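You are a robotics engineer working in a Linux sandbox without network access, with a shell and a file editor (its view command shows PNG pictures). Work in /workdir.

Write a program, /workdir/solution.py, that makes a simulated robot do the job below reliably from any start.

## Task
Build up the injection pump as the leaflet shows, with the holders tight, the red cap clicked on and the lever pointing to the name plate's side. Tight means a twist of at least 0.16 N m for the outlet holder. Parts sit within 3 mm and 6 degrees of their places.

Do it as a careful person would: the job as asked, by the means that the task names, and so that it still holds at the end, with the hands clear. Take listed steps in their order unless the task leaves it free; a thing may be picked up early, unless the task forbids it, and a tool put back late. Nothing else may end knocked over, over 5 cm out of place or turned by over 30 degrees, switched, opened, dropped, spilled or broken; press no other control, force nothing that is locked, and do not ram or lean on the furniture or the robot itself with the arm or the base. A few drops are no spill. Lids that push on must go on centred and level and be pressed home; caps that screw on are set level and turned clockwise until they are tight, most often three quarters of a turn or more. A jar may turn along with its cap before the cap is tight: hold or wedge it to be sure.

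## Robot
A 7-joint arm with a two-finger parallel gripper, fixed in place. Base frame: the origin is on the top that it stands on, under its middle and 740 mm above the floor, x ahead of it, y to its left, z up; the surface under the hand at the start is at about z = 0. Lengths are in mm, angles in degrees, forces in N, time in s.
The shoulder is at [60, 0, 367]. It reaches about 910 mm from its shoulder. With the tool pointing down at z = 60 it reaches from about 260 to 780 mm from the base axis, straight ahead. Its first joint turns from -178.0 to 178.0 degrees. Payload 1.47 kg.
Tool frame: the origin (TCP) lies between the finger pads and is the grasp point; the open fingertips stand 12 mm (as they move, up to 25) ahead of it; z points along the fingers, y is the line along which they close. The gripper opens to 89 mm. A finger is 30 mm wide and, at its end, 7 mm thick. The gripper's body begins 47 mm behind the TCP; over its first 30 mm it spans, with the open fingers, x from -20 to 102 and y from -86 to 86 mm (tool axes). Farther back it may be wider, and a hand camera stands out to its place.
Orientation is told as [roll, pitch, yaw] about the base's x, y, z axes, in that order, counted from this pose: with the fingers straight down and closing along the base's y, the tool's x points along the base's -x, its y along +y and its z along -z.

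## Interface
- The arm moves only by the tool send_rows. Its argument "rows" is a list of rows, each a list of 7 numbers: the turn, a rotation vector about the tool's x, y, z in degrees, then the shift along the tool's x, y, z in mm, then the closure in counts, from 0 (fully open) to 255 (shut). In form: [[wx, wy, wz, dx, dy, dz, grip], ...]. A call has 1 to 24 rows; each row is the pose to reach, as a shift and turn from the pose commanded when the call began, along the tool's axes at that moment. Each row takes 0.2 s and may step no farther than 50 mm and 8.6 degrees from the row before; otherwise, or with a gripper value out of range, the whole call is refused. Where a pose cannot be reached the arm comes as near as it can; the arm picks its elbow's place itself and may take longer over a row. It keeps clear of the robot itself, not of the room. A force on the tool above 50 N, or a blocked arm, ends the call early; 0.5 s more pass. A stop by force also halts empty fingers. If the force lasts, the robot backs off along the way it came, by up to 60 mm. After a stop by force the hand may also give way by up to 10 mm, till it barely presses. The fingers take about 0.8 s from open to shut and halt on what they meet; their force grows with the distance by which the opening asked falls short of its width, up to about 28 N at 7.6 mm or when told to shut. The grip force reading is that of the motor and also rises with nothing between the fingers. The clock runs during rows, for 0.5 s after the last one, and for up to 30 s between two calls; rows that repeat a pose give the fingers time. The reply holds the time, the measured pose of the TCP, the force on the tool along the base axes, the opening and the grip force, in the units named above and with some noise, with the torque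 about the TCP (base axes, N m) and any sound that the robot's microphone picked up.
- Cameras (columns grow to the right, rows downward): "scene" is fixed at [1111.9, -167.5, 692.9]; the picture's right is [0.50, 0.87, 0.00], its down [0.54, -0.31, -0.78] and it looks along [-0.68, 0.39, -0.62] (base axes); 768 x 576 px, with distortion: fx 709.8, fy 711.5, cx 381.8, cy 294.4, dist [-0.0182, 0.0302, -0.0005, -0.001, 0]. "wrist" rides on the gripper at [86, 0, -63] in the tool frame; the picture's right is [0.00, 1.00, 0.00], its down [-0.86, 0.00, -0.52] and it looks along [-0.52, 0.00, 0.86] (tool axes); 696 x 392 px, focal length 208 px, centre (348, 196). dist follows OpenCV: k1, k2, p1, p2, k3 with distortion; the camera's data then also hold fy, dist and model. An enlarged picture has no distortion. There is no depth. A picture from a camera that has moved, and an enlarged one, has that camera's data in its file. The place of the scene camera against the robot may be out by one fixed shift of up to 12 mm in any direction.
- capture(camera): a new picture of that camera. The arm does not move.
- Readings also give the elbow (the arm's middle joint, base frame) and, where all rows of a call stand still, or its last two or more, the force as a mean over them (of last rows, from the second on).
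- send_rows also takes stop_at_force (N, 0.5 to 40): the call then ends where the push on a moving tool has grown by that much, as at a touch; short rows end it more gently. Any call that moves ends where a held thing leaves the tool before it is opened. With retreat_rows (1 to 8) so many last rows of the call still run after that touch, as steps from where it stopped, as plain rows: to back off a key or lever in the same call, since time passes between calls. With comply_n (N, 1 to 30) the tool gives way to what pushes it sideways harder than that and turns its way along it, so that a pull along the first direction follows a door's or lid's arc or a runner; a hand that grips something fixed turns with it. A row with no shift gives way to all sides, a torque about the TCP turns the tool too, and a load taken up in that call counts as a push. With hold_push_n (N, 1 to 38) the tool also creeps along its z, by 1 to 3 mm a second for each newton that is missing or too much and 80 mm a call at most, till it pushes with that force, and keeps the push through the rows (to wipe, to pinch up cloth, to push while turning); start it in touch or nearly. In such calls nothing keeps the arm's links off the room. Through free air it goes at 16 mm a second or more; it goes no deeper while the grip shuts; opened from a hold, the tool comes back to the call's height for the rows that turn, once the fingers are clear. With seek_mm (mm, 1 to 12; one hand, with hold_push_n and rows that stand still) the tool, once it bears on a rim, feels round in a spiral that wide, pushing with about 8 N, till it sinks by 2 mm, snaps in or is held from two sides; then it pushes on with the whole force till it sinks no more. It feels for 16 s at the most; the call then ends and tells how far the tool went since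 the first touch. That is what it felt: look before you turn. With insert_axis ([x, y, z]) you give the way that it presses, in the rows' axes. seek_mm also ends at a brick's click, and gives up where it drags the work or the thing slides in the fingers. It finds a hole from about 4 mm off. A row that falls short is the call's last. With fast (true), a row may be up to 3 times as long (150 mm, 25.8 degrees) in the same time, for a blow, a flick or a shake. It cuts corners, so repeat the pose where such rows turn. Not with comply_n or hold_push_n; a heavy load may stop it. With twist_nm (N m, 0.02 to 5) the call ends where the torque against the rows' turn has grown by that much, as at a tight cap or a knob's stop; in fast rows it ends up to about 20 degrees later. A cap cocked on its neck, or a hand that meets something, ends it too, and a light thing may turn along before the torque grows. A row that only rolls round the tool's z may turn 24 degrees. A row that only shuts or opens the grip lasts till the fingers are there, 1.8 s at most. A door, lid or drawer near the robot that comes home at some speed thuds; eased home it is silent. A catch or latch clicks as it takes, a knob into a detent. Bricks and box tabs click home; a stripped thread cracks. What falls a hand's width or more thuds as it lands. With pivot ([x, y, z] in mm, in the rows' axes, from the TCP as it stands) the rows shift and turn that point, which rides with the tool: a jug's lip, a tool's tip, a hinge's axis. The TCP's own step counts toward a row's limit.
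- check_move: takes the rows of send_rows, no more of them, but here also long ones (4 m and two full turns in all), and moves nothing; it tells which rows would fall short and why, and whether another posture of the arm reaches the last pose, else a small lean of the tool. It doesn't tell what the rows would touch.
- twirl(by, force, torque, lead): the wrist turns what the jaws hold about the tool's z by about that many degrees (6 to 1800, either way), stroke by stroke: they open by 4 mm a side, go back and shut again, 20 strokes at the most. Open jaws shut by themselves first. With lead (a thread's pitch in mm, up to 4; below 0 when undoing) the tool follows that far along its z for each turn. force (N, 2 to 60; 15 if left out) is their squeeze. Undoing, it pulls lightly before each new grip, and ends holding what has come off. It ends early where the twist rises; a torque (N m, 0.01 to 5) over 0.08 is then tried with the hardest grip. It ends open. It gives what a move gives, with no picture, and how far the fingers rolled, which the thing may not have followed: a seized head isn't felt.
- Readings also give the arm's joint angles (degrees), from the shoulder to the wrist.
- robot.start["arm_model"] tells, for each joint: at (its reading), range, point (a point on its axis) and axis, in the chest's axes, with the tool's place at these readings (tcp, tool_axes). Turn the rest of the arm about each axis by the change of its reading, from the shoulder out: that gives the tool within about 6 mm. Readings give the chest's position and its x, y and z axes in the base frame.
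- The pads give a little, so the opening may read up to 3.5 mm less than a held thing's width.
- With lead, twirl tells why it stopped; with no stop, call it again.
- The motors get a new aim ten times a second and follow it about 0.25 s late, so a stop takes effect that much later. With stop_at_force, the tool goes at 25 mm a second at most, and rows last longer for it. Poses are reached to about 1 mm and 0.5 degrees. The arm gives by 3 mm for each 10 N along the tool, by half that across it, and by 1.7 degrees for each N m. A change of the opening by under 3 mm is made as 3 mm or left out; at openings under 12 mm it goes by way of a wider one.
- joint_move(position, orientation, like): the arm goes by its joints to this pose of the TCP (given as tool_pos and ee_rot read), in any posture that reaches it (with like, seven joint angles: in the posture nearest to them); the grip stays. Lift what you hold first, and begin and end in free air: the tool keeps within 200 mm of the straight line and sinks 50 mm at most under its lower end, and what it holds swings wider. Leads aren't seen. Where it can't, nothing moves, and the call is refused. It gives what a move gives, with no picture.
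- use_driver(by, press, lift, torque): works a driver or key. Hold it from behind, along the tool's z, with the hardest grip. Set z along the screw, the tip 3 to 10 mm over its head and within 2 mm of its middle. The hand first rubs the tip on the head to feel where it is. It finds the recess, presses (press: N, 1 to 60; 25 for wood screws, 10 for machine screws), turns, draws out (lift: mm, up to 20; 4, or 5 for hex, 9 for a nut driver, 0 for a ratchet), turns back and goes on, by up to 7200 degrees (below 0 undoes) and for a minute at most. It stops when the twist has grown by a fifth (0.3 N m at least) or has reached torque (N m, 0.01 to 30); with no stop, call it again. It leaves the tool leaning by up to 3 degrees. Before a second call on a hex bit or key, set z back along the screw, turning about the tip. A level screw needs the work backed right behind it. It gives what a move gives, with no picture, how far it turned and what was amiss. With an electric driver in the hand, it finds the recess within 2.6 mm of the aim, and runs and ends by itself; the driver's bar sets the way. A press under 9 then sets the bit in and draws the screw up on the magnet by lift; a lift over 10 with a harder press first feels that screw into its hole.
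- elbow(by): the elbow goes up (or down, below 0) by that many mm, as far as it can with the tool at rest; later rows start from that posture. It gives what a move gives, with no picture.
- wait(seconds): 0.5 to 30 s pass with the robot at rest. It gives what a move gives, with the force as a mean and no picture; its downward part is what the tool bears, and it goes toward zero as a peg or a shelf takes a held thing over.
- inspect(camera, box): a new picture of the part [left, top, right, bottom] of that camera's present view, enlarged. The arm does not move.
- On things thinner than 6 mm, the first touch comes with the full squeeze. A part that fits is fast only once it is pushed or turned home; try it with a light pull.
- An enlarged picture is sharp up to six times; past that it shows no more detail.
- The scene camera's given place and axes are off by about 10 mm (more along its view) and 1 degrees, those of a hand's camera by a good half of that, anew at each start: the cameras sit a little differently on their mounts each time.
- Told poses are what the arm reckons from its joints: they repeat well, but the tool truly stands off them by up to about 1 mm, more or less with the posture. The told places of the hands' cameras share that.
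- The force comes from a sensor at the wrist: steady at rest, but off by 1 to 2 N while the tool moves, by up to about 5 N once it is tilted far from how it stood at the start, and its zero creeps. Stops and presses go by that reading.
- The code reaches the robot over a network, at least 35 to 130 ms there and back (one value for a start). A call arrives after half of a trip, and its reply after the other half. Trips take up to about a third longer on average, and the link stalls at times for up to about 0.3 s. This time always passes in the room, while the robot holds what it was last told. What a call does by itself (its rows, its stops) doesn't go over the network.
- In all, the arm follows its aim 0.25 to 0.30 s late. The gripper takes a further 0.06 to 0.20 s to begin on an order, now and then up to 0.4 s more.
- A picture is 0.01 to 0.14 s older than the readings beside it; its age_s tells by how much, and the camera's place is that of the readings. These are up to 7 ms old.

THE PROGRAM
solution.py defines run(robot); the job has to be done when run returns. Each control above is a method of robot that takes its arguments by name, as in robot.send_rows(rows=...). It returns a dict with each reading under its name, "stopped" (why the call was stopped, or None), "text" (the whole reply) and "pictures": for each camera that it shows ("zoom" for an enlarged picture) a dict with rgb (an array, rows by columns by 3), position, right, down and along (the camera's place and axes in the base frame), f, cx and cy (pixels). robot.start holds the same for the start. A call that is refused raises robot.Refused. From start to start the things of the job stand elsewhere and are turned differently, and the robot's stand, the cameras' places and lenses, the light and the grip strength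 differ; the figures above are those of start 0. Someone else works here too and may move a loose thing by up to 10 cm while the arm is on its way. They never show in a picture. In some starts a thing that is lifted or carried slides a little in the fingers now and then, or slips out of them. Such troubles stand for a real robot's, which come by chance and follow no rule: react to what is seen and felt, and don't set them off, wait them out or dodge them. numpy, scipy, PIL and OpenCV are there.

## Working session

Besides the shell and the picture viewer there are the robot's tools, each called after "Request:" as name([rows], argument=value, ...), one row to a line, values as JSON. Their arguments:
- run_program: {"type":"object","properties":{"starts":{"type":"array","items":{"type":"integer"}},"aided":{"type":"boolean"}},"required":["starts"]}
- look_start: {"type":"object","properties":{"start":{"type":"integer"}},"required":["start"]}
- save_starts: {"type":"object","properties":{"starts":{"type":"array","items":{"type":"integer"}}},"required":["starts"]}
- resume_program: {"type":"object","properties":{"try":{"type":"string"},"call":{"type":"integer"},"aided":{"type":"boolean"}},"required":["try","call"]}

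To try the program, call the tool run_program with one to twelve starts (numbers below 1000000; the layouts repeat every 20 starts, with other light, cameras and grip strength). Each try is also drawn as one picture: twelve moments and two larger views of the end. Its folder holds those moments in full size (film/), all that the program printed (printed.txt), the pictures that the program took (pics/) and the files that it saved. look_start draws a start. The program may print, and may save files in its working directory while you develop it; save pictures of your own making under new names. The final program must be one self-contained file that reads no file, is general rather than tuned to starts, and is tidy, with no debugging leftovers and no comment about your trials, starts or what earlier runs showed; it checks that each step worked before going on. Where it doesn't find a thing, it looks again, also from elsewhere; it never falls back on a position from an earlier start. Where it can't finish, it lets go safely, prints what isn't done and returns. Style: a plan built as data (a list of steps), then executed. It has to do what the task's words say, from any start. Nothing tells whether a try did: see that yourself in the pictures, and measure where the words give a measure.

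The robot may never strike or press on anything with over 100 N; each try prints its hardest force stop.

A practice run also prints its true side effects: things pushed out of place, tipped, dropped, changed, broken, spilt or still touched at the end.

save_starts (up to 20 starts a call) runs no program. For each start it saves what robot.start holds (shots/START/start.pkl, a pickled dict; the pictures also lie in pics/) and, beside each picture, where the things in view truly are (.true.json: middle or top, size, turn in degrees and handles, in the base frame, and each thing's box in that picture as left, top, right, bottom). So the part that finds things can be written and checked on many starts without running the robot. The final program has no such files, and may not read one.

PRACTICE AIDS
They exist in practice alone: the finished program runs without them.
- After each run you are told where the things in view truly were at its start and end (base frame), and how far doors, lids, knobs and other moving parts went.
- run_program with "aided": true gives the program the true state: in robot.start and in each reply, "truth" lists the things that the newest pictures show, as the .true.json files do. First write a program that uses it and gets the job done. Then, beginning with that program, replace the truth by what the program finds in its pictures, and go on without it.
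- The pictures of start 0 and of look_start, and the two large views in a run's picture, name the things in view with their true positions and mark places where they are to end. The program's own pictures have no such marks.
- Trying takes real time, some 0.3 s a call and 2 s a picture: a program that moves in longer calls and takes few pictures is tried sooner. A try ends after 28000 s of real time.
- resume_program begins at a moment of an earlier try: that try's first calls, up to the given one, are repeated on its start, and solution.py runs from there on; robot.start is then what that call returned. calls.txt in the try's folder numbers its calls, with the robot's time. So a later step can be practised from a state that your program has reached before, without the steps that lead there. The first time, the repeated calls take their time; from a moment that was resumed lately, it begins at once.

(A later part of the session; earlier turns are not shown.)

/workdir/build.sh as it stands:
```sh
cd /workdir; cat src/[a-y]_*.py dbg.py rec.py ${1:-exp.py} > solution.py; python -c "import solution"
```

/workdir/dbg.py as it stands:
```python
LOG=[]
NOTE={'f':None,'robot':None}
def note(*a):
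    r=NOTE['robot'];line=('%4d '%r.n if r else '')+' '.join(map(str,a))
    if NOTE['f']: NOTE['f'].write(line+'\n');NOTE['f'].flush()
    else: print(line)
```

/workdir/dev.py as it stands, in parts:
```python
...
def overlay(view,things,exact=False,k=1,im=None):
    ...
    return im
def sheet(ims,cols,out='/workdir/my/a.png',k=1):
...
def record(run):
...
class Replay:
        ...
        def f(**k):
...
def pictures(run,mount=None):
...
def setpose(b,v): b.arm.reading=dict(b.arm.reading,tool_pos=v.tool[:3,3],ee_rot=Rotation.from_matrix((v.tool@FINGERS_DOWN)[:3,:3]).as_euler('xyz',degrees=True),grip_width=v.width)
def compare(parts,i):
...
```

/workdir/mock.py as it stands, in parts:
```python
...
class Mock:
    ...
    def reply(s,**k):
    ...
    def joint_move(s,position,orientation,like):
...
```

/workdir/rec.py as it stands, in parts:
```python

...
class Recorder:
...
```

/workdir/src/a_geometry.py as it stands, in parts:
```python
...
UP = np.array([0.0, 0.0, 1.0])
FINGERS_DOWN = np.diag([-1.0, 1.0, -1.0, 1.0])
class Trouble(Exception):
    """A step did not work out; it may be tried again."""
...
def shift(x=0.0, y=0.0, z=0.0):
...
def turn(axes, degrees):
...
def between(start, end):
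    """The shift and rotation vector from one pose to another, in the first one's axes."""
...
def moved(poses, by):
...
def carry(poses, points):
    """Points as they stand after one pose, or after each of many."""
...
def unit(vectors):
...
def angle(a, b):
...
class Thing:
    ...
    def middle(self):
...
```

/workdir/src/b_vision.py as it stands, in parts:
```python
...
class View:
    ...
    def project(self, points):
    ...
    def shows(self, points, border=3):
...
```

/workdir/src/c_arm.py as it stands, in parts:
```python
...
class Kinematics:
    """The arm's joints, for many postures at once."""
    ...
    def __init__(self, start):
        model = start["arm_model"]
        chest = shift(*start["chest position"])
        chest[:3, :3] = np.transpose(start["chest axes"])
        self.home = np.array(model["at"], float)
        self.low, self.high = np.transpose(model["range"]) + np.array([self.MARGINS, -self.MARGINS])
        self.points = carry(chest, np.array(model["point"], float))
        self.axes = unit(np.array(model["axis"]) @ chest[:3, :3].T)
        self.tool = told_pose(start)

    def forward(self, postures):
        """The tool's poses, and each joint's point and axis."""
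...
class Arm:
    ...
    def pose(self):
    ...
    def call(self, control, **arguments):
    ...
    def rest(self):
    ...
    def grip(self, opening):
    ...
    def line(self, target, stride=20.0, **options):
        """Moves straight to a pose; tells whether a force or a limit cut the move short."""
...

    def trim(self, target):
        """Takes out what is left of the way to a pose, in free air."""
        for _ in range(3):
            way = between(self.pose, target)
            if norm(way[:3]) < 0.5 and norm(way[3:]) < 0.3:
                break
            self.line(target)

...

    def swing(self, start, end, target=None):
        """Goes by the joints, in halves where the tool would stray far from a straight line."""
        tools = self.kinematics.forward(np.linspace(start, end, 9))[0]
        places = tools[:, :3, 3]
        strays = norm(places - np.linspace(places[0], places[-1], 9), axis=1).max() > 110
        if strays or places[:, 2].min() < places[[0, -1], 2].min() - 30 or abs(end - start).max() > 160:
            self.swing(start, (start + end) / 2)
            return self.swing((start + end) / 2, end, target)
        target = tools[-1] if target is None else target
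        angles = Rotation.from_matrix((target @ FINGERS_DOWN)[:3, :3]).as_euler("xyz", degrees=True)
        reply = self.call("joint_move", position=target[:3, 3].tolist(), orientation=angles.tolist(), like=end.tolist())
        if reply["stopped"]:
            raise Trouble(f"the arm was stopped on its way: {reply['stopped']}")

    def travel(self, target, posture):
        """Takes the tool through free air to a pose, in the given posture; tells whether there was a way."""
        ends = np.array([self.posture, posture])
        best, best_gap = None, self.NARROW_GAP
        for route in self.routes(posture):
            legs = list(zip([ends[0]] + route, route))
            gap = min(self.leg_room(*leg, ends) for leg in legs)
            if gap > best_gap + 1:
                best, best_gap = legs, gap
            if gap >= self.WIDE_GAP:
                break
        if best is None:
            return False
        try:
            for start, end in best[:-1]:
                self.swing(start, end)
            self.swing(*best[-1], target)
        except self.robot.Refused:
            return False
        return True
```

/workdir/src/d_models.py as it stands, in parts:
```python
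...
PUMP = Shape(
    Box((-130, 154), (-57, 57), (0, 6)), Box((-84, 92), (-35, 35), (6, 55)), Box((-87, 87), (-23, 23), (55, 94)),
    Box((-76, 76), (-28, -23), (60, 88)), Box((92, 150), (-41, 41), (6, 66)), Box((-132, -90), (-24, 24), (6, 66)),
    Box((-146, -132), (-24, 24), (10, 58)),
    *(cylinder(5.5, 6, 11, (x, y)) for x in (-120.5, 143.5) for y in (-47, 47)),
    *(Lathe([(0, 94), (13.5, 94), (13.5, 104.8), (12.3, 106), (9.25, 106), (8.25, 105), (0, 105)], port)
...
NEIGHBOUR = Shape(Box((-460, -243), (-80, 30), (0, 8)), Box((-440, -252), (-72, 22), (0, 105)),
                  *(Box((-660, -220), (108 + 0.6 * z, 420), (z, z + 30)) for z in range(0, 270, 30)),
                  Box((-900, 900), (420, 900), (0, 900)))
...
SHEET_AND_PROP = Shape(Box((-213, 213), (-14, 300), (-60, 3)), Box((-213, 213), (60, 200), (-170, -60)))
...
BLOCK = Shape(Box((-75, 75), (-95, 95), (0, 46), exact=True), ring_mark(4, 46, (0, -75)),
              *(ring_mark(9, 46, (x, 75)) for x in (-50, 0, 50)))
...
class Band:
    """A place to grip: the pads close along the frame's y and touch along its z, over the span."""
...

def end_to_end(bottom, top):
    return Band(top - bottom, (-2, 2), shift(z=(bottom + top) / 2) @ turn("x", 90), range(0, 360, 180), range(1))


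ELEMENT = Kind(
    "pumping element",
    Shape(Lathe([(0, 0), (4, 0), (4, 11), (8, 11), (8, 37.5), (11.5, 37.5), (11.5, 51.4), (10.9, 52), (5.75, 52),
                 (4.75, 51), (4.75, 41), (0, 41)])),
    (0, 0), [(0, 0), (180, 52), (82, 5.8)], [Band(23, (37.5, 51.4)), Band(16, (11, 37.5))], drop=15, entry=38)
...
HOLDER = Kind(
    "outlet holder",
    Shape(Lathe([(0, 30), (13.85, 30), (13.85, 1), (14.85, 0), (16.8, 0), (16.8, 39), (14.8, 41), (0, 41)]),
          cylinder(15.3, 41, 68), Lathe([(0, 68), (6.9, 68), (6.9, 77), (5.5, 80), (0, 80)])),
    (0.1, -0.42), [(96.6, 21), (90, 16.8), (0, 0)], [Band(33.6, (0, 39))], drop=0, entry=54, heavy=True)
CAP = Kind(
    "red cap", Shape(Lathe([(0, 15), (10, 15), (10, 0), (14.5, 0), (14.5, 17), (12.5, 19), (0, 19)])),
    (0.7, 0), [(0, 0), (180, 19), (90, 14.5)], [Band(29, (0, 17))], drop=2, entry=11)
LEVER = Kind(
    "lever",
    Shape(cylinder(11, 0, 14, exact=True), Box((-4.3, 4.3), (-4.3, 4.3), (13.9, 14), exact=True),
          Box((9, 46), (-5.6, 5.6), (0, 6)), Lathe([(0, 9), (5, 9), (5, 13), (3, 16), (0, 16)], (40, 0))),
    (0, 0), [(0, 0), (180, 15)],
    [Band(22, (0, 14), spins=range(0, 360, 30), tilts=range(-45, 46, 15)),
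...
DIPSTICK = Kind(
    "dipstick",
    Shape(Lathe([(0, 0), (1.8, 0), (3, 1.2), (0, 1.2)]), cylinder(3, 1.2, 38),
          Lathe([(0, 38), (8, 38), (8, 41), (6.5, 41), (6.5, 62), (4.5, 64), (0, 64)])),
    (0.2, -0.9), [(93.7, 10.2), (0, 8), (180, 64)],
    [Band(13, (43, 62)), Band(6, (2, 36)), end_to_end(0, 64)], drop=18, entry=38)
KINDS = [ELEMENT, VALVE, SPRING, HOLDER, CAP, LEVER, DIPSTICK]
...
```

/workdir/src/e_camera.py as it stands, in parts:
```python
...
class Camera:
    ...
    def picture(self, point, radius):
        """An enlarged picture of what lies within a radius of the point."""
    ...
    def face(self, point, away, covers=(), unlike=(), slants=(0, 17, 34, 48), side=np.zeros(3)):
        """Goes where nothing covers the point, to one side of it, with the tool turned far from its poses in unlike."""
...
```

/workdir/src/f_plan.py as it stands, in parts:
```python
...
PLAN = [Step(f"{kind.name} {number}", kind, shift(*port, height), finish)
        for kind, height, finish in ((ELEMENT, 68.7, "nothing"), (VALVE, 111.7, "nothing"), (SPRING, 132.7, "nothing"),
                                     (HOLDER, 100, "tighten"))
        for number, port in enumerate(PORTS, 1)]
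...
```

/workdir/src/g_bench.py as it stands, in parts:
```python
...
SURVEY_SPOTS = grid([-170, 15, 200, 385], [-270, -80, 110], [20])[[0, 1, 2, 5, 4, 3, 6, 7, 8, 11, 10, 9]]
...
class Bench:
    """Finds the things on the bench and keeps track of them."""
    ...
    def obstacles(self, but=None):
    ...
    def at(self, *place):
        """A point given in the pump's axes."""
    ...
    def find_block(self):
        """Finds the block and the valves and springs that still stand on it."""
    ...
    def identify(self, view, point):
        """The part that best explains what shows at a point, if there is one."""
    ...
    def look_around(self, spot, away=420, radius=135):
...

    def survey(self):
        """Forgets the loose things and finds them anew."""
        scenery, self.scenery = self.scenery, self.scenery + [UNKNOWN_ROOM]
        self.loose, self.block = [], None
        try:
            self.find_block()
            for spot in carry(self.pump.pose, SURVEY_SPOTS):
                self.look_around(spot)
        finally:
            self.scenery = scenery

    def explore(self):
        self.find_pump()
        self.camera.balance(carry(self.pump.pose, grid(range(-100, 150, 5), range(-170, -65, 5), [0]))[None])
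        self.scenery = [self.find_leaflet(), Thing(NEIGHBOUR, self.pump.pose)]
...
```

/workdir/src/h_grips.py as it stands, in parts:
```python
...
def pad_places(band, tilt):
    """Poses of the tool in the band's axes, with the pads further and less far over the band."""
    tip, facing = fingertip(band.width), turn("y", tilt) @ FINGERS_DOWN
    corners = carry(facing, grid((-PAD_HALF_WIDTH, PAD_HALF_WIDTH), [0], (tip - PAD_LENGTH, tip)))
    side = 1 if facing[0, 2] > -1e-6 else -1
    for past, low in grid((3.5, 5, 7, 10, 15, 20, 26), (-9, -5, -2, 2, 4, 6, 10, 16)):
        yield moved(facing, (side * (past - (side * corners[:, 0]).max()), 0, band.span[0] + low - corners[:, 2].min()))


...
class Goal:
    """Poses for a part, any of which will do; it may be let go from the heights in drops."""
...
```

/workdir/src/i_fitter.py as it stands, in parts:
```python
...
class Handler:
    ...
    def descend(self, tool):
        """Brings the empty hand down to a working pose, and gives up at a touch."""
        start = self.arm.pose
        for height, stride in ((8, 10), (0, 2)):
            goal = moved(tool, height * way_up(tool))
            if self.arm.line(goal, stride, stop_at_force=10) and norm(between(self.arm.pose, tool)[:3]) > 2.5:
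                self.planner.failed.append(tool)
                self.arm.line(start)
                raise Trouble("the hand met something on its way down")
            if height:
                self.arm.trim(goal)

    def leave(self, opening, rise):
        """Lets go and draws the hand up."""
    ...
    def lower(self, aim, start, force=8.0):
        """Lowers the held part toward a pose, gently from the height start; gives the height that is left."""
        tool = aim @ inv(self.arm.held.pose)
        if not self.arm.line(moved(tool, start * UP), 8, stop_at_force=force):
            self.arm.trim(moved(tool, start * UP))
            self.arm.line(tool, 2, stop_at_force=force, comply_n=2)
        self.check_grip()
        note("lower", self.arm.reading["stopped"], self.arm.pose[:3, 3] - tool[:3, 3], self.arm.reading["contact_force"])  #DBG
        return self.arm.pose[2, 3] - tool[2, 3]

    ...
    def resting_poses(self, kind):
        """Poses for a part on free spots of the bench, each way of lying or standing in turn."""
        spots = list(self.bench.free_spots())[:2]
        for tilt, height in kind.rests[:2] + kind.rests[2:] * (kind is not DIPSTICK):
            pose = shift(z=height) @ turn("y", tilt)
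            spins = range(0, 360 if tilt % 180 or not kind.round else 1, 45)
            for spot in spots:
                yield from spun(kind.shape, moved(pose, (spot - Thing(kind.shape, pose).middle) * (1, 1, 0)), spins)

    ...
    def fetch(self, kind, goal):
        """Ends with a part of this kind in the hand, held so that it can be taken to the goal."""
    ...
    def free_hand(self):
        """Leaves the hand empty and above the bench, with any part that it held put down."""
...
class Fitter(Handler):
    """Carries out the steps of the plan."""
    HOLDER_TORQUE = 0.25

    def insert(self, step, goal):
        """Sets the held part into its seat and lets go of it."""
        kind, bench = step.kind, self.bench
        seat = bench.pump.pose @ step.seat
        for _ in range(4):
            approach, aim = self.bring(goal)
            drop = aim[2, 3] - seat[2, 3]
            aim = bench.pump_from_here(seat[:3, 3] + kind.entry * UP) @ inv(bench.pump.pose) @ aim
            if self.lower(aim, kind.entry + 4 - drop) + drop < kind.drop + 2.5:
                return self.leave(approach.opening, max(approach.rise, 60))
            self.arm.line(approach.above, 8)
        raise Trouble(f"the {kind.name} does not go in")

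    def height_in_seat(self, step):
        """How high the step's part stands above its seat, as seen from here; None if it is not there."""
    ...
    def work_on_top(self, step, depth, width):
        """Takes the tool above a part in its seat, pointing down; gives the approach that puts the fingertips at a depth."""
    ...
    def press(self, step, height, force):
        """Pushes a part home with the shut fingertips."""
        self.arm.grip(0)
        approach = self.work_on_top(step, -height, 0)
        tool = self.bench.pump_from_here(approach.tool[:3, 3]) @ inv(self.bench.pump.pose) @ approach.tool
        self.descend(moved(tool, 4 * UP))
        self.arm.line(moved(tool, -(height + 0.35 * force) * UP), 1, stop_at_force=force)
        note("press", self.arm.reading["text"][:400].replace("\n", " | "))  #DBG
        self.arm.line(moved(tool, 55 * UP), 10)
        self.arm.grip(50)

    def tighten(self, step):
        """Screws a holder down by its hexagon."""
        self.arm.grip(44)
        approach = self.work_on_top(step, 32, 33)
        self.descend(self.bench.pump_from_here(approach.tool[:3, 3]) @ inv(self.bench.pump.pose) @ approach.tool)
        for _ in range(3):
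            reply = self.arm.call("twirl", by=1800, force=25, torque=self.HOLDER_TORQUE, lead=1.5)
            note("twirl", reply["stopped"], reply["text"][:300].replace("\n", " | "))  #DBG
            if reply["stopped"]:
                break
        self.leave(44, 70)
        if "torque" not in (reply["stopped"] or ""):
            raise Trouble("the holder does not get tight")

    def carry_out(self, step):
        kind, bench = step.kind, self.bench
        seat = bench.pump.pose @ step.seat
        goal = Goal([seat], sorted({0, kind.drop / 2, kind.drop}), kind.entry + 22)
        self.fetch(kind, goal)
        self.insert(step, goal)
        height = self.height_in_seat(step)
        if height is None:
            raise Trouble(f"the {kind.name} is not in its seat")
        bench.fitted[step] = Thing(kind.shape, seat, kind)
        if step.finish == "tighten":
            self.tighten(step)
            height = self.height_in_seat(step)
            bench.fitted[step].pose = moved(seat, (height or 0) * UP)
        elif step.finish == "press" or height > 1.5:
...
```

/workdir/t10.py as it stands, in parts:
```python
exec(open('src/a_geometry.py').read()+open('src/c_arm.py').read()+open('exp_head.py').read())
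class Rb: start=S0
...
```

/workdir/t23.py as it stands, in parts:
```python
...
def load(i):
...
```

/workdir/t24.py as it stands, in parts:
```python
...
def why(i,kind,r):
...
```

```bash
cd /workdir; cut -c1-260 runs/018_start8/log.txt | awk 'NR<32 || NR>85'; echo; cut -c1-200 runs/018_start3/log.txt | head -12;  cut -c1-200 runs/018_start6/log.txt | grep -v "pump\|lower"
```

```text
  10 pump 0.76
  17 pump 0.70
  22 pump 0.69
  27 pump 0.70
  32 pump 0.68
  37 leaflet 0.90
  41 block 1.34 0.71
  78 loose 15
  78 == pumping element 1 t=100
  78 take pumping element [531. 326.  26.] direct cost 3.1 tilt 0/0 w23
  82 measure 0.74 [-0.76  0.35 -0.51 -0.07  0.55  0.01]
  88 grip 23 22.7 [ 0.06  0.16  0.3  -0.15  0.19 -0.01]
  89 bring 1.3 tilt 0 [ 51.  -9.   0. 151.   0.  38.  36.]
  92 load [0.78] [-0.69 -0.63 -0.29 -0.6   0.35  0.  ]
  93 pump 0.65 [-0.1  -0.44 -0.03  0.   -0.   -0.01]
  95 lower stopped in row 13: the force on the tool changed by as much as was asked; the commanded pose now lies on the row's line, as far along as the tool got [-0.41 -0.06 24.06] [-0.1, -0.3, -0.6]
  96 bring 1.0 tilt 1 [ 44.  -9.   7. 152.   3.  37.  34.]
  99 load [0.76] [-0.95  0.11 -0.    0.13  1.24  0.01]
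 100 pump 0.62 [-0.14 -0.27  0.07  0.   -0.    0.01]
 105 lower None [-0.12 -0.02  0.45] [-1.0, -0.5, -1.1]
 109 pump 0.43 [-0.13 -0.27 -0.    0.   -0.    0.01]
 110 seated 0.84 [-0.15  0.01 -0.04  0.03  0.18  0.  ]
 110 == pumping element 2 t=149
 110 take pumping element [719.  84.  26.] direct cost 3.1 tilt 0/0 w23
 114 measure 0.77 [-0.82  0.26 -0.65  0.12  0.47 -0.02]
 120 grip 23 22.7 [-0.33  0.17 -0.03  0.18 -0.36  0.02]
 121 bring 1.5 tilt 0 [ 44.  -2.   1. 144.  -1.  38.  30.]
 124 load [0.74] [-0.8   0.19 -0.39  0.16  0.09 -0.  ]
 125 pump 0.59 [-0.12 -0.12  0.01  0.   -0.01 -0.02]
 130 lower None [-0.64 -0.22  0.83] [-2.6, -0.5, -0.3]
 134 pump 0.50 [-0.21 -0.15  0.04 -0.   -0.   -0.02]
 264 seated 0.83 [ 0.73  0.12 -0.56  0.01 -0.83  0.  ]
 264 == delivery spring 2 t=386
 264 take delivery spring [640. 225.  56.] direct cost 2.9 tilt 0/0 w16
 268 measure 0.83 [ 1.32 -0.55 -0.44 -0.12 -0.61  0.  ]
 271 grip 15.6 15.9 [-0.28  0.49  0.44 -0.04 -0.03  0.02]
 272 bring 1.1 tilt 0 [  44.   -2.    0.  143.   -0.   39. -135.]
 275 load [0.72] [ 1.27 -0.22 -1.44  1.24  4.4  -0.01]
 276 pump 0.42 [-0.02  0.09 -0.06 -0.   -0.   -0.  ]
 281 lower None [ 0.39 -0.05 -0.53] [0.2, -0.1, 0.1]
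 285 pump 0.52 [ 0.08  0.16  0.53  0.   -0.01 -0.01]
 286 seated 0.87 [ 1.1   0.04 -0.47  0.15 -0.86  0.  ]
 286 == delivery spring 3 t=416
 286 take delivery spring [690. 225.  56.] direct cost 3.0 tilt 0/0 w16
 290 measure 0.85 [ 0.8  -0.79 -0.51 -0.36 -0.29 -0.  ]
 295 grip 15.6 15.9 [-0.47 -0.25  0.11 -0.15  0.24  0.32]
 296 bring 1.2 tilt 0 [ 39.   5.   0. 134.  -0.  41. -96.]
 299 load [0.7] [ 1.61 -1.43 -0.82  0.17 -0.2   0.  ]
 300 pump 0.56 [-0.19 -0.01  0.26  0.01  0.   -0.01]
 302 lower None [-0.09 -0.72 -0.53] [0.6, -0.7, 0.3]
 306 pump 0.55 [-0.   -0.    0.1   0.   -0.   -0.01]
 307 seated 0.85 [ 0.19 -0.89 -0.16 -0.62 -0.57  0.  ]
 307 == outlet holder 1 t=448
 307 take outlet holder [397. 156.  16.] direct cost 6.2 tilt 37/60 w34
 312 measure 0.64 [ 0.34 -0.88  0.07 -0.64 -0.14 -0.07]
 318 grip 33.6 33.5 [ 0.46 -0.04 -0.58  0.34  0.02  0.21]
 319 bring 1.8 tilt 60 [ 23. -12.   1. 167.  98.  53.  28.]
 323 load [0.59 0.59] [ 0.2   0.04  0.34  0.16  5.74 -0.01]
 324 pump 0.49 [-0.26 -0.17  0.2  -0.    0.01 -0.01]
 329 lower None [-0.11  0.66  0.1 ] [-1.6, -0.4, -0.8]
 333 pump 0.38 [-0.11  0.19  0.4  -0.   -0.   -0.  ]
 334 seated 0.81 [-0.06  0.97 -1.06  0.92 -0.01  0.  ]
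 340 pump 0.56 [-0.67 -0.59 -0.77 -0.   -0.01 -0.04]
 343 twirl None time: 575.3 | tool_pos: [282.0, 274.5, 167.2] | ee_rot: [0.6, 0.0, 79.4] | contact_force: [0.1, -0.7, 0.2] | mean force: [0.13, -0.6, 0.29] | torque: [0.11, 0.02, 0.0] | grip_width: 47.5 | grasp_force: 0.0 | joint angles: [22.1, -4.9, 29.3, 152
 344 twirl the twist at the wrist rose to the torque asked for time: 623.2 | tool_pos: [282.3, 274.8, 165.6] | ee_rot: [-0.6, -0.2, -118.4] | contact_force: [0.3, -0.7, 0.2] | mean force: [0.17, -0.51, 0.05] | torque: [0.1, 0.06, 0.0] | grip_width: 47.5 | gras
 348 pump 0.40 [-0.52 -0.48 -0.09  0.01  0.01 -0.02]
 349 seated 0.73 [ 0.13  0.56 -7.38  0.57 -0.1  -0.  ]
 349 == outlet holder 2 t=628
 349 take outlet holder [403.  12.  16.] direct cost 6.1 tilt 22/75 w34
 353 measure 0.64 [ 0.56 -0.28  0.93 -0.18 -0.18 -0.02]
 359 grip 33.6 33.5 [-0.04  0.09  0.6   0.31  0.05 -0.04]
 360 bring 1.8 tilt 75 [  7.  16.   0. 144.  77.  79.  20.]
 361 bring 6.8 tilt 75 [  7.  16.   0. 144.  77.  79.  20.]
 362 bring 11.8 tilt 75 [  7.  16.   0. 144.  77.  79.  20.]
 363 bring 16.8 tilt 75 [  7.  16.   0. 144.  77.  79.  20.]
 364 TROUBLE the part cannot be put in place as it is held

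  11 pump 0.80
  18 pump 0.85
  23 pump 0.73
  28 pump 0.75
  33 pump 0.73
  38 leaflet 0.94
  42 block 1.38 0.70
  78 loose 15
  78 == pumping element 1 t=102
  78 take pumping element [ 394. -534.   26.] direct cost 3.1 tilt 0/0 w23
  82 measure 0.82 [-0.3   1.3  -0.36  0.57 -0.02  0.01]
  86 grip 23 22.8 [ 0.01  0.51  1.33  0.26  0.07 -0.01]
  36 leaflet 0.87
  40 block 1.38 0.80
  76 loose 15
  80 measure 0.82 [-0.33  0.37 -0.32  0.46  0.45  0.01]
  85 grip 23 22.8 [ 0.55  0.18 -0.12 -0.16 -0.12 -0.11]
  86 bring 1.3 tilt 0 [  6. -12.   5. 154.   2.  37.  10.]
  90 load [0.84] [-0.59 -0.02  0.04 -0.21  0.6   0.  ]
 101 seated 0.85 [ 0.    0.05  0.1  -0.09  0.1   0.  ]
 105 measure 0.79 [-0.92  0.24 -0.35  0.34  0.3   1.97]
 111 grip 23 22.8 [-0.72 -0.81 -0.51 -0.33  0.04  0.02]
 112 bring 1.5 tilt 15 [   1.    4.   -1.  134.    9.   55. -156.]
 116 load [0.78] [ 0.09  0.33  0.08  0.53 -0.04  0.  ]
 125 seated 0.94 [-0.28 -0.12  0.19 -0.01 -0.13 -0.  ]
 125 take dipstick [563. -91.   8.] RELAY cost 8.0 tilt 4/90 w64
 130 measure 0.69 [-0.39  0.44  0.18  0.52  0.27  0.03]
 133 grip 64 64.0 [-0.42 -0.06 -0.29  0.02 -0.27 -0.47]
 134 bring 1.4 tilt 4 [-39.  22. -13. 133.   4.  28.  37.]
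 138 load [0.79] [ 0.17 -0.81  0.14 -0.22 -0.19  0.01]
```

```bash
cd /workdir; cat > /tmp/h.py <<'EOF'
import sys;sys.path.insert(0,'/workdir')
from dev import *
for n,k,r in record('018_start8')[359:365]: print(n,{a:np.round(b).tolist() for a,b in k.items() if a!='rows'},r if isinstance(r,str) else np.round(r['joint angles']))
R=record('018_start8');print(R[344][2]['text']);print(R[343][2]['text'][-400:])
for s in (8,3,6):
    d=pickle.load(open('runs/018_start%d/bench.pkl'%s,'rb'));L=[Thing(KINDS[k].shape,p,KINDS[k]) for k,p in d['loose']]
    print(s,compare(L,s),[(p.kind.name[-4:],round(angle(p.pose[:3,2],UP))) for p in L if p.kind in (ELEMENT,LEVER,CAP)])
    pickle.dump(d,open('my/bench%d.pkl'%s,'wb'))
EOF
python /tmp/h.py
```

```text
send_rows {} [   7.   24.   -2.  145.  115.   15. -153.]
send_rows {} [   5.    7.    1.  155.   86.   13. -122.]
joint_move {'position': [345.0, 257.0, 253.0], 'orientation': [0.0, -75.0, 105.0], 'like': [7.0, 7.0, -0.0, 146.0, 75.0, 81.0, 27.0]} it found no way there; nothing moved
joint_move {'position': [345.0, 257.0, 253.0], 'orientation': [0.0, -75.0, 105.0], 'like': [7.0, 7.0, -0.0, 146.0, 75.0, 81.0, 27.0]} it found no way there; nothing moved
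joint_move {'position': [345.0, 257.0, 253.0], 'orientation': [0.0, -75.0, 105.0], 'like': [7.0, 7.0, -0.0, 146.0, 75.0, 81.0, 27.0]} it found no way there; nothing moved
joint_move {'position': [345.0, 257.0, 253.0], 'orientation': [0.0, -75.0, 105.0], 'like': [7.0, 7.0, -0.0, 146.0, 75.0, 81.0, 27.0]} it found no way there; nothing moved
time: 623.2
tool_pos: [282.3, 274.8, 165.6]
ee_rot: [-0.6, -0.2, -118.4]
contact_force: [0.3, -0.7, 0.2]
mean force: [0.17, -0.51, 0.05]
torque: [0.1, 0.06, 0.0]
grip_width: 47.5
grasp_force: 0.1
joint angles: [29.2, -4.2, 22.1, 152.1, 3.9, 32.2, -13.8]
elbow: [74.2, 29.9, 663.1]
chest position: [-0.0, 0.0, 366.8]
chest axes: [[1.0, 0.0, 0.0], [0.0, 1.0, 0.0], [0.0, 0.0, 1.0]]
fingers rolled: 396.0
strokes: 5
stopped: the twist at the wrist rose to the torque asked for
.3
tool_pos: [282.0, 274.5, 167.2]
ee_rot: [0.6, 0.0, 79.4]
contact_force: [0.1, -0.7, 0.2]
mean force: [0.13, -0.6, 0.29]
torque: [0.11, 0.02, 0.0]
grip_width: 47.5
grasp_force: 0.0
joint angles: [22.1, -4.9, 29.3, 152.1, 5.3, 32.6, 147.4]
elbow: [69.1, 31.8, 663.2]
chest position: [-0.0, 0.0, 366.8]
chest axes: [[1.0, 0.0, 0.0], [0.0, 1.0, 0.0], [0.0, 0.0, 1.0]]
fingers rolled: 1030.0
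strokes: 7
8 ['worst 1.4'] [(' cap', 0), ('ever', 0), ('ment', 0), ('ment', 0), ('ment', 0)]
3 ['MISS pumping element [239.0, -363.0, 10.0]', 'EXTRA lever [ 236. -365.    7.] tilt 180', 'worst 1.3'] [(' cap', 0), ('ever', 0), ('ever', 180), ('ment', 0), ('ment', 0)]
6 ['worst 1.4'] [('ever', 0), (' cap', 0), ('ment', 0), ('ment', 180), ('ment', 0)]
```

```bash
cd /workdir; cat > t27.py <<'EOF'
from dev import *
def restore(run):
    d=pickle.load(open('runs/%s/bench.pkl'%run,'rb'));b=Bench(Replay(run));b.pump=Thing(PUMP,d['pump']);b.block=Thing(BLOCK,d['block']);b.camera.mount=d['mount']
    b.scenery=[Thing(SHEET_AND_PROP,d['sheet']),Thing(NEIGHBOUR,d['pump'])];b.loose=[Thing(KINDS[k].shape,p,KINDS[k]) for k,p in d['loose']]
    V=pictures(run,d['mount'])
    for v in V: v.image=(v.image*d['gains']).astype(np.float32)
    return b,V
if __name__=='__main__':
  ims=[]
  for run,pt in (('018_start3',(239,-363,10)),('018_start6',(642,-51,26))):
    b,V=restore(run);pt=np.array(pt,float);b.loose=[p for p in b.loose if norm(p.middle-pt)>12]
    for v in V:
        if 42<v.call<80 and v.shows(pt[None],30)[0]:
            setpose(b,v);LOG.clear();r=b.identify(v,pt);print(run,v.call,'slant %.0f'%angle(v.eye-pt,UP),[('%s %.0f e%.2f l%.0f c%.2f w%.0f'%(p.kind.name[-5:],angle(p.pose[:3,2],UP),s.edges,s.length,s.colour,w)) for _,p,s,c,w in LOG])
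            u=v.project(pt).astype(int);im=overlay(v,[r] if r else [],k=3);im=np.pad(im,((200,200),(200,200),(0,0)));ims.append(im[3*u[1]+50:3*u[1]+350,3*u[0]+50:3*u[0]+350])
  sheet(ims,6)
EOF
python t27.py
```

```text
018_start3 48 slant 24 ['ement 0 e0.18 l260 c0.87 w-48', 'ement 180 e0.32 l202 c0.85 w-6', 'ement 82 e0.52 l230 c0.83 w18', 'valve 90 e0.25 l168 c0.98 w-21', 'valve 50 e0.25 l195 c0.86 w-14', 'valve 131 e0.25 l165 c0.87 w-12', 'lever 0 e0.37 l298 c0.85 w-3', 'lever 180 e0.35 l242 c0.91 w-4']
018_start3 54 slant 25 ['ement 1 e0.27 l258 c0.81 w-26', 'ement 180 e0.21 l182 c0.87 w-18', 'ement 82 e0.62 l237 c0.81 w31', 'valve 90 e0.25 l148 c0.88 w-18', 'valve 50 e0.22 l190 c0.87 w-17', 'valve 131 e0.21 l166 c0.88 w-16', 'lever 0 e0.27 l264 c0.82 w-26', 'lever 180 e0.41 l222 c0.83 w4']
018_start3 57 slant 1 ['ement 0 e0.30 l182 c0.85 w-13', 'ement 180 e0.37 l158 c0.81 w-1', 'ement 82 e0.58 l198 c0.85 w22', 'valve 90 e0.26 l129 c0.88 w-14', 'valve 50 e0.33 l189 c0.88 w-5', 'valve 131 e0.37 l156 c0.89 w-1', 'lever 0 e0.44 l234 c0.88 w13', 'lever 180 e0.45 l170 c0.84 w6']
018_start6 52 slant 24 ['ement 0 e0.81 l240 c0.78 w90', 'ement 180 e0.37 l204 c0.80 w-1', 'ement 82 e0.26 l234 c0.84 w-16', 'valve 90 e0.18 l168 c0.91 w-31', 'valve 50 e0.49 l207 c0.82 w12', 'valve 131 e0.49 l147 c0.82 w9', 'lever 0 e0.26 l273 c0.87 w-30', 'lever 180 e0.28 l208 c0.88 w-12']
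018_start6 67 slant 2 ['ement 0 e0.73 l174 c0.89 w57', 'ement 180 e0.56 l153 c0.87 w15', 'ement 82 e0.19 l206 c0.93 w-23', 'valve 90 e0.20 l132 c0.91 w-23', 'valve 50 e0.36 l182 c0.91 w-2', 'valve 131 e0.40 l156 c0.92 w2', 'lever 0 e0.31 l224 c0.93 w-15', 'lever 180 e0.39 l165 c0.93 w1']
```

View /workdir/my/a.png

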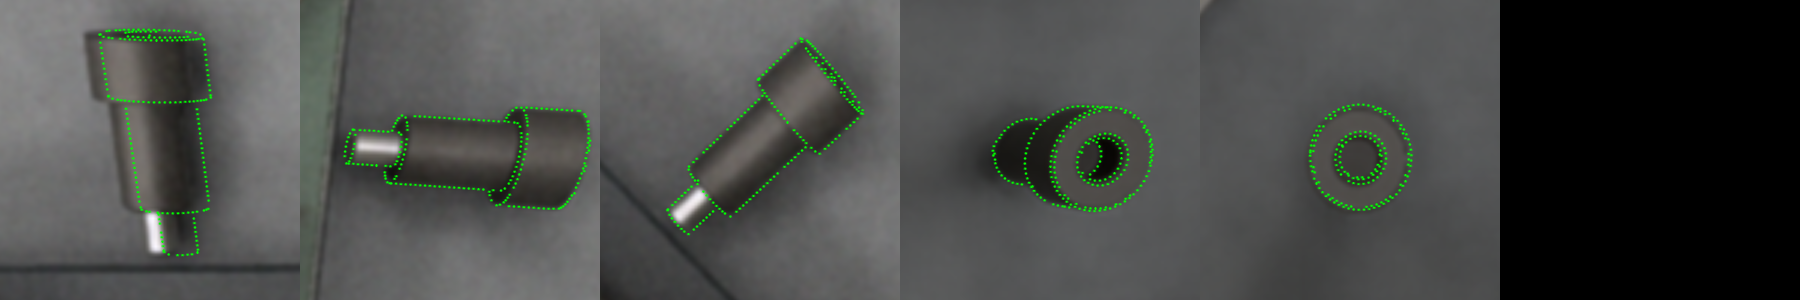

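```bash
cd /workdir; head -c 300 runs/018_start8/calls.txt; sed -n 358,363p runs/018_start8/calls.txt | cut -c1-200; cat > exp2.py <<'EOF'
def run(robot):
    k=Kinematics(dict(robot.start,**_pk.loads(%r)))
    q0=np.array(robot.start['joint angles']);q1=np.array([7.0, 7.0, -0.0, 146.0, 75.0, 81.0, 27.0]);print(q0,robot.start['tool_pos'])
    T=k.forward(np.linspace(q0,q1,9))[0];print(T[:,:3,3].round().tolist())
    for share in (1,.9,.8,.7,.5,.3,1):
        q=q0+share*(q1-q0);T=k.forward(q[None])[0][0];ang=Rotation.from_matrix((T@FINGERS_DOWN)[:3,:3]).as_euler('xyz',degrees=True)
        try: r=robot.joint_move(position=T[:3,3].tolist(),orientation=ang.tolist(),like=q.tolist());print(share,q,r['joint angles'],r['stopped'])
        except robot.Refused as e: print(share,e)
EOF
python - <<'EOF'
import pickle
s=pickle.load(open('/workdir/shots/8/start.pkl','rb'));d={k:s[k] for k in ('arm_model','tool_pos','ee_rot','chest position','chest axes')}
t=open('/workdir/exp2.py').read();open('/workdir/exp2.py','w').write(t.replace('%r',repr(pickle.dumps(d))))
EOF
sh build.sh exp2.py
```

```text
1 0.1 s capture
2 2.1 s joint_move
3 3.2 s wait
4 3.3 s inspect
5 6.6 s joint_move
6 7.7 s wait
7 7.8 s inspect
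8 9.9 s inspect
9 10.0 s inspect
10 10.1 s inspect
11 14.1 s joint_move
12 16.7 s joint_move
13 17.8 s wait
14 17.9 s inspect
15 19.8 s inspect
16 19.9 s inspect
17 20.1 s inspect
18 23.9 358 648.2 s send_rows
359 649.7 s send_rows
360 652.7 s send_rows
```

Request:
resume_program(try="018_start8", call=360)

```text
start 8: the program ran to its end; ended at 660 s after 7 calls; force stops 0; side effects: fip holder2 is still touched; picture: runs/019_start8/film.png
truly, at the start (base frame, mm): pumping element middle [531.0, 327.0, 26.0], turned 155.0 degrees; delivery valve middle [590.0, 275.0, 53.0], turned 0.0 degrees; delivery spring middle [590.0, 225.0, 57.0], turned 0.0 degrees; pumping element middle [727.0, 390.0, 26.0], turned 35.0 degrees; delivery valve middle [640.0, 275.0, 53.0], turned 0.0 degrees; delivery spring middle [640.0, 225.0, 57.0], turned 0.0 degrees; pumping element middle [719.0, 85.0, 26.0], turned -130.0 degrees; delivery valve middle [690.0, 275.0, 53.0], turned 0.0 degrees; delivery spring middle [690.0, 225.0, 57.0], turned 0.0 degrees; dipstick middle [576.0, 151.0, 40.0], turned 54.0 degrees; speed lever middle [521.0, 121.0, 8.0], turned 9.0 degrees; outlet holder middle [396.0, 156.0, 17.0], turned -17.0 degrees; outlet holder middle [298.0, 193.0, 17.0], turned -110.0 degrees; outlet holder middle [403.0, 12.0, 17.0], turned -135.0 degrees; breather cap middle [332.0, 78.0, 10.0], turned 101.0 degrees; pump nut middle [55.0, 250.0, 90.0], turned 0.0 degrees
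truly, at the end (base frame, mm): pumping element middle [398.0, 275.0, 95.0], turned 170.0 degrees; delivery valve middle [339.0, 275.0, 128.0], turned 28.0 degrees; delivery spring middle [340.0, 275.0, 144.0], turned 16.0 degrees; pumping element middle [340.0, 275.0, 95.0], turned -118.0 degrees; delivery valve middle [397.0, 275.0, 128.0], turned 60.0 degrees; delivery spring middle [398.0, 275.0, 144.0], turned 7.0 degrees; dipstick middle [577.0, 151.0, 40.0], turned 54.0 degrees; speed lever middle [521.0, 121.0, 8.0], turned 9.0 degrees; outlet holder middle [282.0, 275.0, 133.0], turned -89.0 degrees; outlet holder middle [298.0, 193.0, 17.0], turned -110.0 degrees; outlet holder middle [336.0, 277.0, 266.0], turned -74.0 degrees; breather cap middle [332.0, 78.0, 10.0], turned 101.0 degrees; leaflet middle [384.0, 475.0, 133.0], turned 1.0 degrees; pump parts block middle [640.0, 249.0, 27.0], turned 0.0 degrees; pump end plate middle [-5.0, 250.0, 81.0], turned 0.0 degrees; pump nut middle [-65.0, 250.0, 90.0], turned 0.0 degrees
[   5.3    7.2    1.1  154.6   86.1   12.7 -122.2] [410.6, 20.0, 105.4]
[[411.0, 20.0, 106.0], [414.0, 59.0, 110.0], [414.0, 97.0, 119.0], [409.0, 134.0, 132.0], [401.0, 167.0, 150.0], [390.0, 197.0, 171.0], [376.0, 223.0, 196.0], [359.0, 244.0, 223.0], [341.0, 260.0, 253.0]]
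1 it found no way there; nothing moved
0.9 it found no way there; nothing moved
0.8 it found no way there; nothing moved
0.7 it found no way there; nothing moved
0.5 [  6.15   7.1    0.55 150.3   80.55  46.85 -47.6 ] [6.8, 7.1, 0.0, 150.3, 80.5, 46.9, -47.6] None
0.3 [  5.81   7.14   0.77 152.02  82.77  33.19 -77.44] [7.0, 7.1, -0.4, 152.0, 82.5, 33.3, -77.3] None
1 [  7.   7.   0. 146.  75.  81.  27.] [6.6, 7.1, 0.3, 146.0, 75.0, 81.2, 26.9] None
```

```bash
cd /workdir; python - <<'EOF'
def sub(f,a,b):
    s=open(f).read(); assert a in s,(f,a); open(f,'w').write(s.replace(a,b,1))
s=open('src/c_arm.py').read()
i=s.index('    def swing(');j=s.index('    def travel(')
s=s[:i]+'''    def swing(self, start, end, target=None):
        """Goes by the joints; in halves where the tool would stray far from a straight line or the arm refuses."""
        tools = self.kinematics.forward(np.linspace(start, end, 9))[0]
        places, target = tools[:, :3, 3], tools[-1] if target is None else target
        strays = norm(places - np.linspace(places[0], places[-1], 9), axis=1).max() > 110
        if not (strays or places[:, 2].min() < places[[0, -1], 2].min() - 30 or abs(end - start).max() > 160):
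            angles = Rotation.from_matrix((target @ FINGERS_DOWN)[:3, :3]).as_euler("xyz", degrees=True)
            try:
                self.call("joint_move", position=target[:3, 3].tolist(), orientation=angles.tolist(), like=end.tolist())
            except self.robot.Refused:
                note("refused", start.round(), end.round())  #DBG
                if abs(end - start).max() > 12:
                    return self.swing_in_halves(start, end, target)
                self.line(target)
            if self.reading["stopped"]:
                raise Trouble(f"the arm was stopped on its way: {self.reading['stopped']}")
        else:
            self.swing_in_halves(start, end, target)

    def swing_in_halves(self, start, end, target):
        self.swing(start, (start + end) / 2)
        self.swing((start + end) / 2, end, target)

'''+s[j:]
s=s.replace('''        try:
            for start, end in best[:-1]:
                self.swing(start, end)
            self.swing(*best[-1], target)
        except self.robot.Refused:
            return False
        return True''','''        for start, end in best[:-1]:
            self.swing(start, end)
        self.swing(*best[-1], target)
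        return norm(between(self.pose, target)) < 5''')
open('src/c_arm.py','w').write(s)
sub('src/g_bench.py','''    def survey(self):''','''    def examine(self, part):
        """Looks at a part on the bench from close by, to be sure of what it is and how it lies."""
        self.camera.face(part.middle, 250, self.obstacles(but=part), slants=(30, 45, 17, 0))
        self.loose.remove(part)
        found = self.identify(self.camera.picture(part.middle, 60), part.middle)
        note("examine", part.kind.name, part.middle.round(), "%.0f" % angle(part.pose[:3, 2], UP), "->", found and (found.kind.name, "%.0f" % angle(found.pose[:3, 2], UP), (found.middle - part.middle).round(1)))  #DBG
        self.loose += [found] if found else []

    def survey(self):''')
sub('src/g_bench.py','''            self.find_block()
            for spot in carry(self.pump.pose, SURVEY_SPOTS):
                self.look_around(spot)
        finally:
            self.scenery = scenery
''','''            self.find_block()
            stock = len(self.loose)
            for spot in carry(self.pump.pose, SURVEY_SPOTS):
                self.look_around(spot)
        finally:
            self.scenery = scenery
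        for part in self.loose[stock:][::-1]:
            self.examine(part)
''')
EOF
cat > /tmp/h.py <<'EOF'
import sys;sys.path.insert(0,'/workdir')
from t24 import *
for i,k,r in ((0,DIPSTICK,848),(2,DIPSTICK,809),(5,HOLDER,580)):
    why(i,k,r);b=load(i);p=min([p for p in b.loose if p.kind is k],key=lambda p:abs(norm(p.middle[:2])-r));print('axis in pump',(inv(b.pump.pose)@p.pose)[:3,2],'radial',p.pose[:2,2]@unit(p.middle[:2]-(60,0)),'block',(inv(b.block.pose)@np.r_[p.middle,1]).round(),'sheet',(inv(b.pump.pose)@b.scenery[0].pose)[:3,3])
k=b.arm.kinematics;print(k.low,k.high)
EOF
python /tmp/h.py
```

```text
== 0 dipstick [751.11 392.81   8.12] [410.45  68.83   8.06]
 w64 th90: table 14 room 14 ik 0/14;
 w13 th30: table 6 room 6 ik 0/6; w13 th45: table 2 room 2 ik 0/2; w13 th60: table 4 room 4 ik 0/4; w13 th75: table 2 room 2 ik 0/2; w13 th90: table 10 room 4 ik 0/4; w13 th105: table 20 room 2 ik 0/2; w13 th120: table 8 room 0 ik 0/0;
 w6 th30: table 26 room 2 ik 0/2; w6 th45: table 9 room 0 ik 0/0; w6 th60: table 46 room 10 ik 0/10; w6 th75: table 40 room 22 ik 0/22; w6 th90: table 40 room 34 ik 0/34; w6 th105: table 42 room 30 ik 0/30; w6 th120: table 30 room 23 ik 0/23; w6 th135: table 10 room 10 ik 0/10; w6 th150: table 12 room 9 ik 0/9;
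axis in pump [-0.53  0.85 -0.06] radial -0.03782367686555752 block [111.  93.   8.   1.] sheet [ 22.89 174.11  11.  ]
== 2 dipstick [761.8  272.06   8.11] [372.14 -53.82   7.63]
 w64 th90: table 14 room 0 ik 0/0;
 w13 th30: table 6 room 0 ik 0/0; w13 th45: table 2 room 0 ik 0/0; w13 th60: table 4 room 0 ik 0/0; w13 th75: table 2 room 0 ik 0/0; w13 th90: table 10 room 0 ik 0/0; w13 th105: table 20 room 0 ik 0/0; w13 th120: table 8 room 0 ik 0/0;
 w6 th30: table 24 room 0 ik 0/0; w6 th45: table 9 room 0 ik 0/0; w6 th60: table 46 room 0 ik 0/0; w6 th75: table 40 room 6 ik 0/6; w6 th90: table 40 room 6 ik 0/6; w6 th105: table 40 room 12 ik 0/12; w6 th120: table 30 room 7 ik 0/7; w6 th135: table 10 room 0 ik 0/0; w6 th150: table 12 room 0 ik 0/0;
axis in pump [-0.37 -0.93 -0.06] radial -0.6739907254937315 block [ 94. -14.   8.   1.] sheet [ 62.81 154.35  11.  ]
== 5 outlet holder [458.59 355.36  16.29] [67.73 80.09 16.71]
 w34 th30: table 21 room 0 ik 0/0; w34 th45: table 27 room 0 ik 0/0; w34 th60: table 48 room 0 ik 0/0; w34 th75: table 134 room 0 ik 0/0; w34 th90: table 206 room 0 ik 0/0; w34 th105: table 178 room 0 ik 0/0; w34 th120: table 50 room 0 ik 0/0; w34 th135: table 44 room 0 ik 0/0; w34 th150: table 10 room 0 ik 0/0; w34 th165: table 24 room 0 ik 0/0;
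axis in pump [-0.98  0.15 -0.11] radial -0.6274623635582199 block [-230.  106.   16.    1.] sheet [118.56 128.39  10.99]
[-163. -104. -115.    7. -160.  -67. -159.] [163. 106. 115. 171. 160. 150. 159.]
```

```bash
cd /workdir; python - <<'EOF'
def sub(f,a,b):
    s=open(f).read(); assert a in s,(f,a); open(f,'w').write(s.replace(a,b,1))
sub('src/d_models.py','''def end_to_end(bottom, top):
    return Band(top - bottom, (-2, 2), shift(z=(bottom + top) / 2) @ turn("x", 90), range(0, 360, 180), range(1))''','''def end_to_end(length, lean):
    """The grip on both ends of a part that lies with its top this many degrees below the level."""
    return Band(length + 0.4, (-2, 2), shift(z=length / 2) @ turn("x", 90 + lean), range(0, 360, 180), range(-60, 61, 10))''')
sub('src/d_models.py','end_to_end(0, 64)','end_to_end(64, 3.7)')
sub('src/h_grips.py','(-9, -5, -2, 2, 4, 6, 10, 16)','(-9, -6, -4, -1, 2, 4, 6, 10, 16)')
sub('src/c_arm.py','''    def trim(self, target):
        """Takes out what is left of the way to a pose, in free air."""''','''    def trim(self, target):
        """Takes out what is left of the way to a pose, unless the tool touches something."""''')
sub('src/c_arm.py','''            if norm(way[:3]) < 0.5 and norm(way[3:]) < 0.3:
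                break
            self.line(target)''','''            if norm(way[:3]) < 0.55 and norm(way[3:]) < 0.4 or norm(self.reading["contact_force"] - free) > 2.5:
                break
            self.line(target)''')
sub('src/c_arm.py','''        for _ in range(3):
            way = between''','''        free = np.array(self.reading["contact_force"])
        for _ in range(3):
            way = between''')
s=open('src/i_fitter.py').read()
s=s.replace('''            if height:
                self.arm.trim(goal)
''','''            if not self.arm.reading["stopped"]:
                self.arm.trim(goal)
''')
s=s.replace('''        for tilt, height in kind.rests[:2] + kind.rests[2:] * (kind is not DIPSTICK):
''','''        for tilt, height in kind.rests[:1] + [rest for rest in kind.rests[1:] if 45 < rest[0] < 135]:
''')
i=s.index('    def carry_out(')
s=s[:i]+'''    def place(self, step):
        kind, seat = step.kind, self.bench.pump.pose @ step.seat
        goal = Goal([seat], sorted({0, kind.drop / 2, kind.drop}), kind.entry + 22)
        self.fetch(kind, goal)
        self.insert(step, goal)
        self.note_seat(step)

    def note_seat(self, step):
        """Books the step's part as fitted, at the height where it is seen, or as missing."""
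        height = self.height_in_seat(step)
        if height is None:
            self.bench.fitted.pop(step, None)
            self.done.discard(step)
        else:
            self.bench.fitted[step] = Thing(step.kind.shape, self.bench.pump.pose @ step.seat @ shift(z=height), step.kind)

    def height(self, step):
        if step not in self.bench.fitted:
            raise Trouble(f"the {step.kind.name} is not in its seat")
        return (inv(self.bench.pump.pose @ step.seat) @ self.bench.fitted[step].pose)[2, 3]

    def carry_out(self, step):
        if step not in self.bench.fitted:
            self.place(step)
        if step.finish == "tighten":
            self.tighten(step, self.height(step))
        elif step.finish == "press" or self.height(step) > 1.5:
            self.press(step, self.height(step), 40 if step.finish == "press" else 20)
        if self.height(step) > (-5 if step.finish == "tighten" else 1.5):
            raise Trouble(f"the {step.kind.name} is not home")
        self.done.add(step)

    def review(self):
        """Looks the pump over: is the topmost part in each place still there, or the next one there already?"""
        bench = self.bench
        for place in {tuple(step.seat[:2, 3]) for step in PLAN}:
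            stack = [step for step in PLAN if tuple(step.seat[:2, 3]) == place]
            count = sum(step in bench.fitted for step in stack)
            spot = bench.at(*place, stack[max(count - 1, 0)].seat[2, 3] + 30)
            self.camera.face(spot, 230, slants=(34, 48, 17), side=-bench.pump.pose[:3, 1])
            for step in stack[:count + 1][::-1]:
                self.note_seat(step)
                if step in bench.fitted:
                    break

    def recover(self, step):
        """After a trouble: frees the hand and finds out anew where things are."""
        where = self.arm.pose[:3, 3] * (1, 1, 0)
        self.free_hand()
        self.review()
        self.bench.look_around(where)
        if len(self.bench.loose) + len(self.bench.fitted) != len(PLAN):
            self.bench.survey()

    def work(self):
        """Carries out the steps in their order; one that goes wrong is tried again."""
        troubles, troubled = dict.fromkeys(PLAN, 0), False
        while len(self.done) < len(PLAN):
            step = next(step for step in PLAN if step not in self.done)
            note("==", step.name, "t=%.0f" % self.arm.reading["time"])  #DBG
            try:
                if troubled:
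                    self.recover(step)
                else:
                    self.carry_out(step)
                troubled = False
            except Trouble as trouble:
                print(f"{step.name}: {trouble}")
                note("TROUBLE", trouble)  #DBG
                troubles[step] += 1
                troubled = True
                if troubles[step] == self.ATTEMPTS:
                    return
'''
s=s.replace('''    HOLDER_TORQUE = 0.25
''','''    HOLDER_TORQUE = 0.25
    ATTEMPTS = 3

    def __init__(self, bench):
        super().__init__(bench)
        self.done = set()
''')
s=s.replace('''        self.arm.grip(50)
''','''        self.arm.grip(50)
        self.note_seat(step)
''').replace('def tighten(self, step):','def tighten(self, step, height):').replace('self.work_on_top(step, 32, 33)','self.work_on_top(step, 32 - height, 33)').replace('''        self.leave(44, 70)
''','''        self.leave(44, 70)
        self.note_seat(step)
''').replace('''reply["text"][:300].replace("\\n", " | "))''','''reply["fingers rolled"], reply["strokes"], reply["torque"])''').replace('''self.arm.reading["text"][:400].replace("\\n", " | "))''','''self.arm.pose[:3, 3] - tool[:3, 3], self.arm.reading["contact_force"], self.arm.reading["text"].split("chest axes")[1][60:].replace("\\n", " | "))''').replace('''note("lower", self.arm.reading["stopped"],''','''note("lower", (self.arm.reading["stopped"] or "")[:30],''')
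open('src/i_fitter.py','w').write(s)
EOF
cat > exp.py <<'EOF'
def run(robot):
    robot=Recorder(robot);NOTE.update(f=open('log.txt','w'),robot=robot)
    b=Bench(robot);b.explore();f=Fitter(b)
    _pk.dump(dict(mount=b.camera.mount,gains=b.camera.gains,pump=b.pump.pose,block=b.block.pose,sheet=b.scenery[0].pose,loose=[(KINDS.index(p.kind),p.pose) for p in b.loose]),open('bench.pkl','wb'))
    note('loose',len(b.loose))
    f.work();print('done',len(f.done))
    b.arm.line(moved(b.arm.pose,60*UP))
EOF
python - <<'EOF'
import sys;sys.path.insert(0,'/workdir')
from dev import *
print([k for k in record('018_start8')[344][2]])
EOF
sh build.sh; timeout 300 python t26.py 0
```

```text
['stopped', 'text', 'time', 'tool_pos', 'ee_rot', 'contact_force', 'mean force', 'torque', 'grip_width', 'grasp_force', 'joint angles', 'elbow', 'chest position', 'chest axes', 'fingers rolled', 'strokes', 'pictures']
0 holder 6.1 37/60 w34 9s | holder 6.5 21/75 w34 7s | holder 6.6 7/90 w34 9s | lever 6.7 45/45 w22 4s | RELAY pstick 7.3 25/93 w64 24s | pstick 7.4 49/45 w13 37s
```

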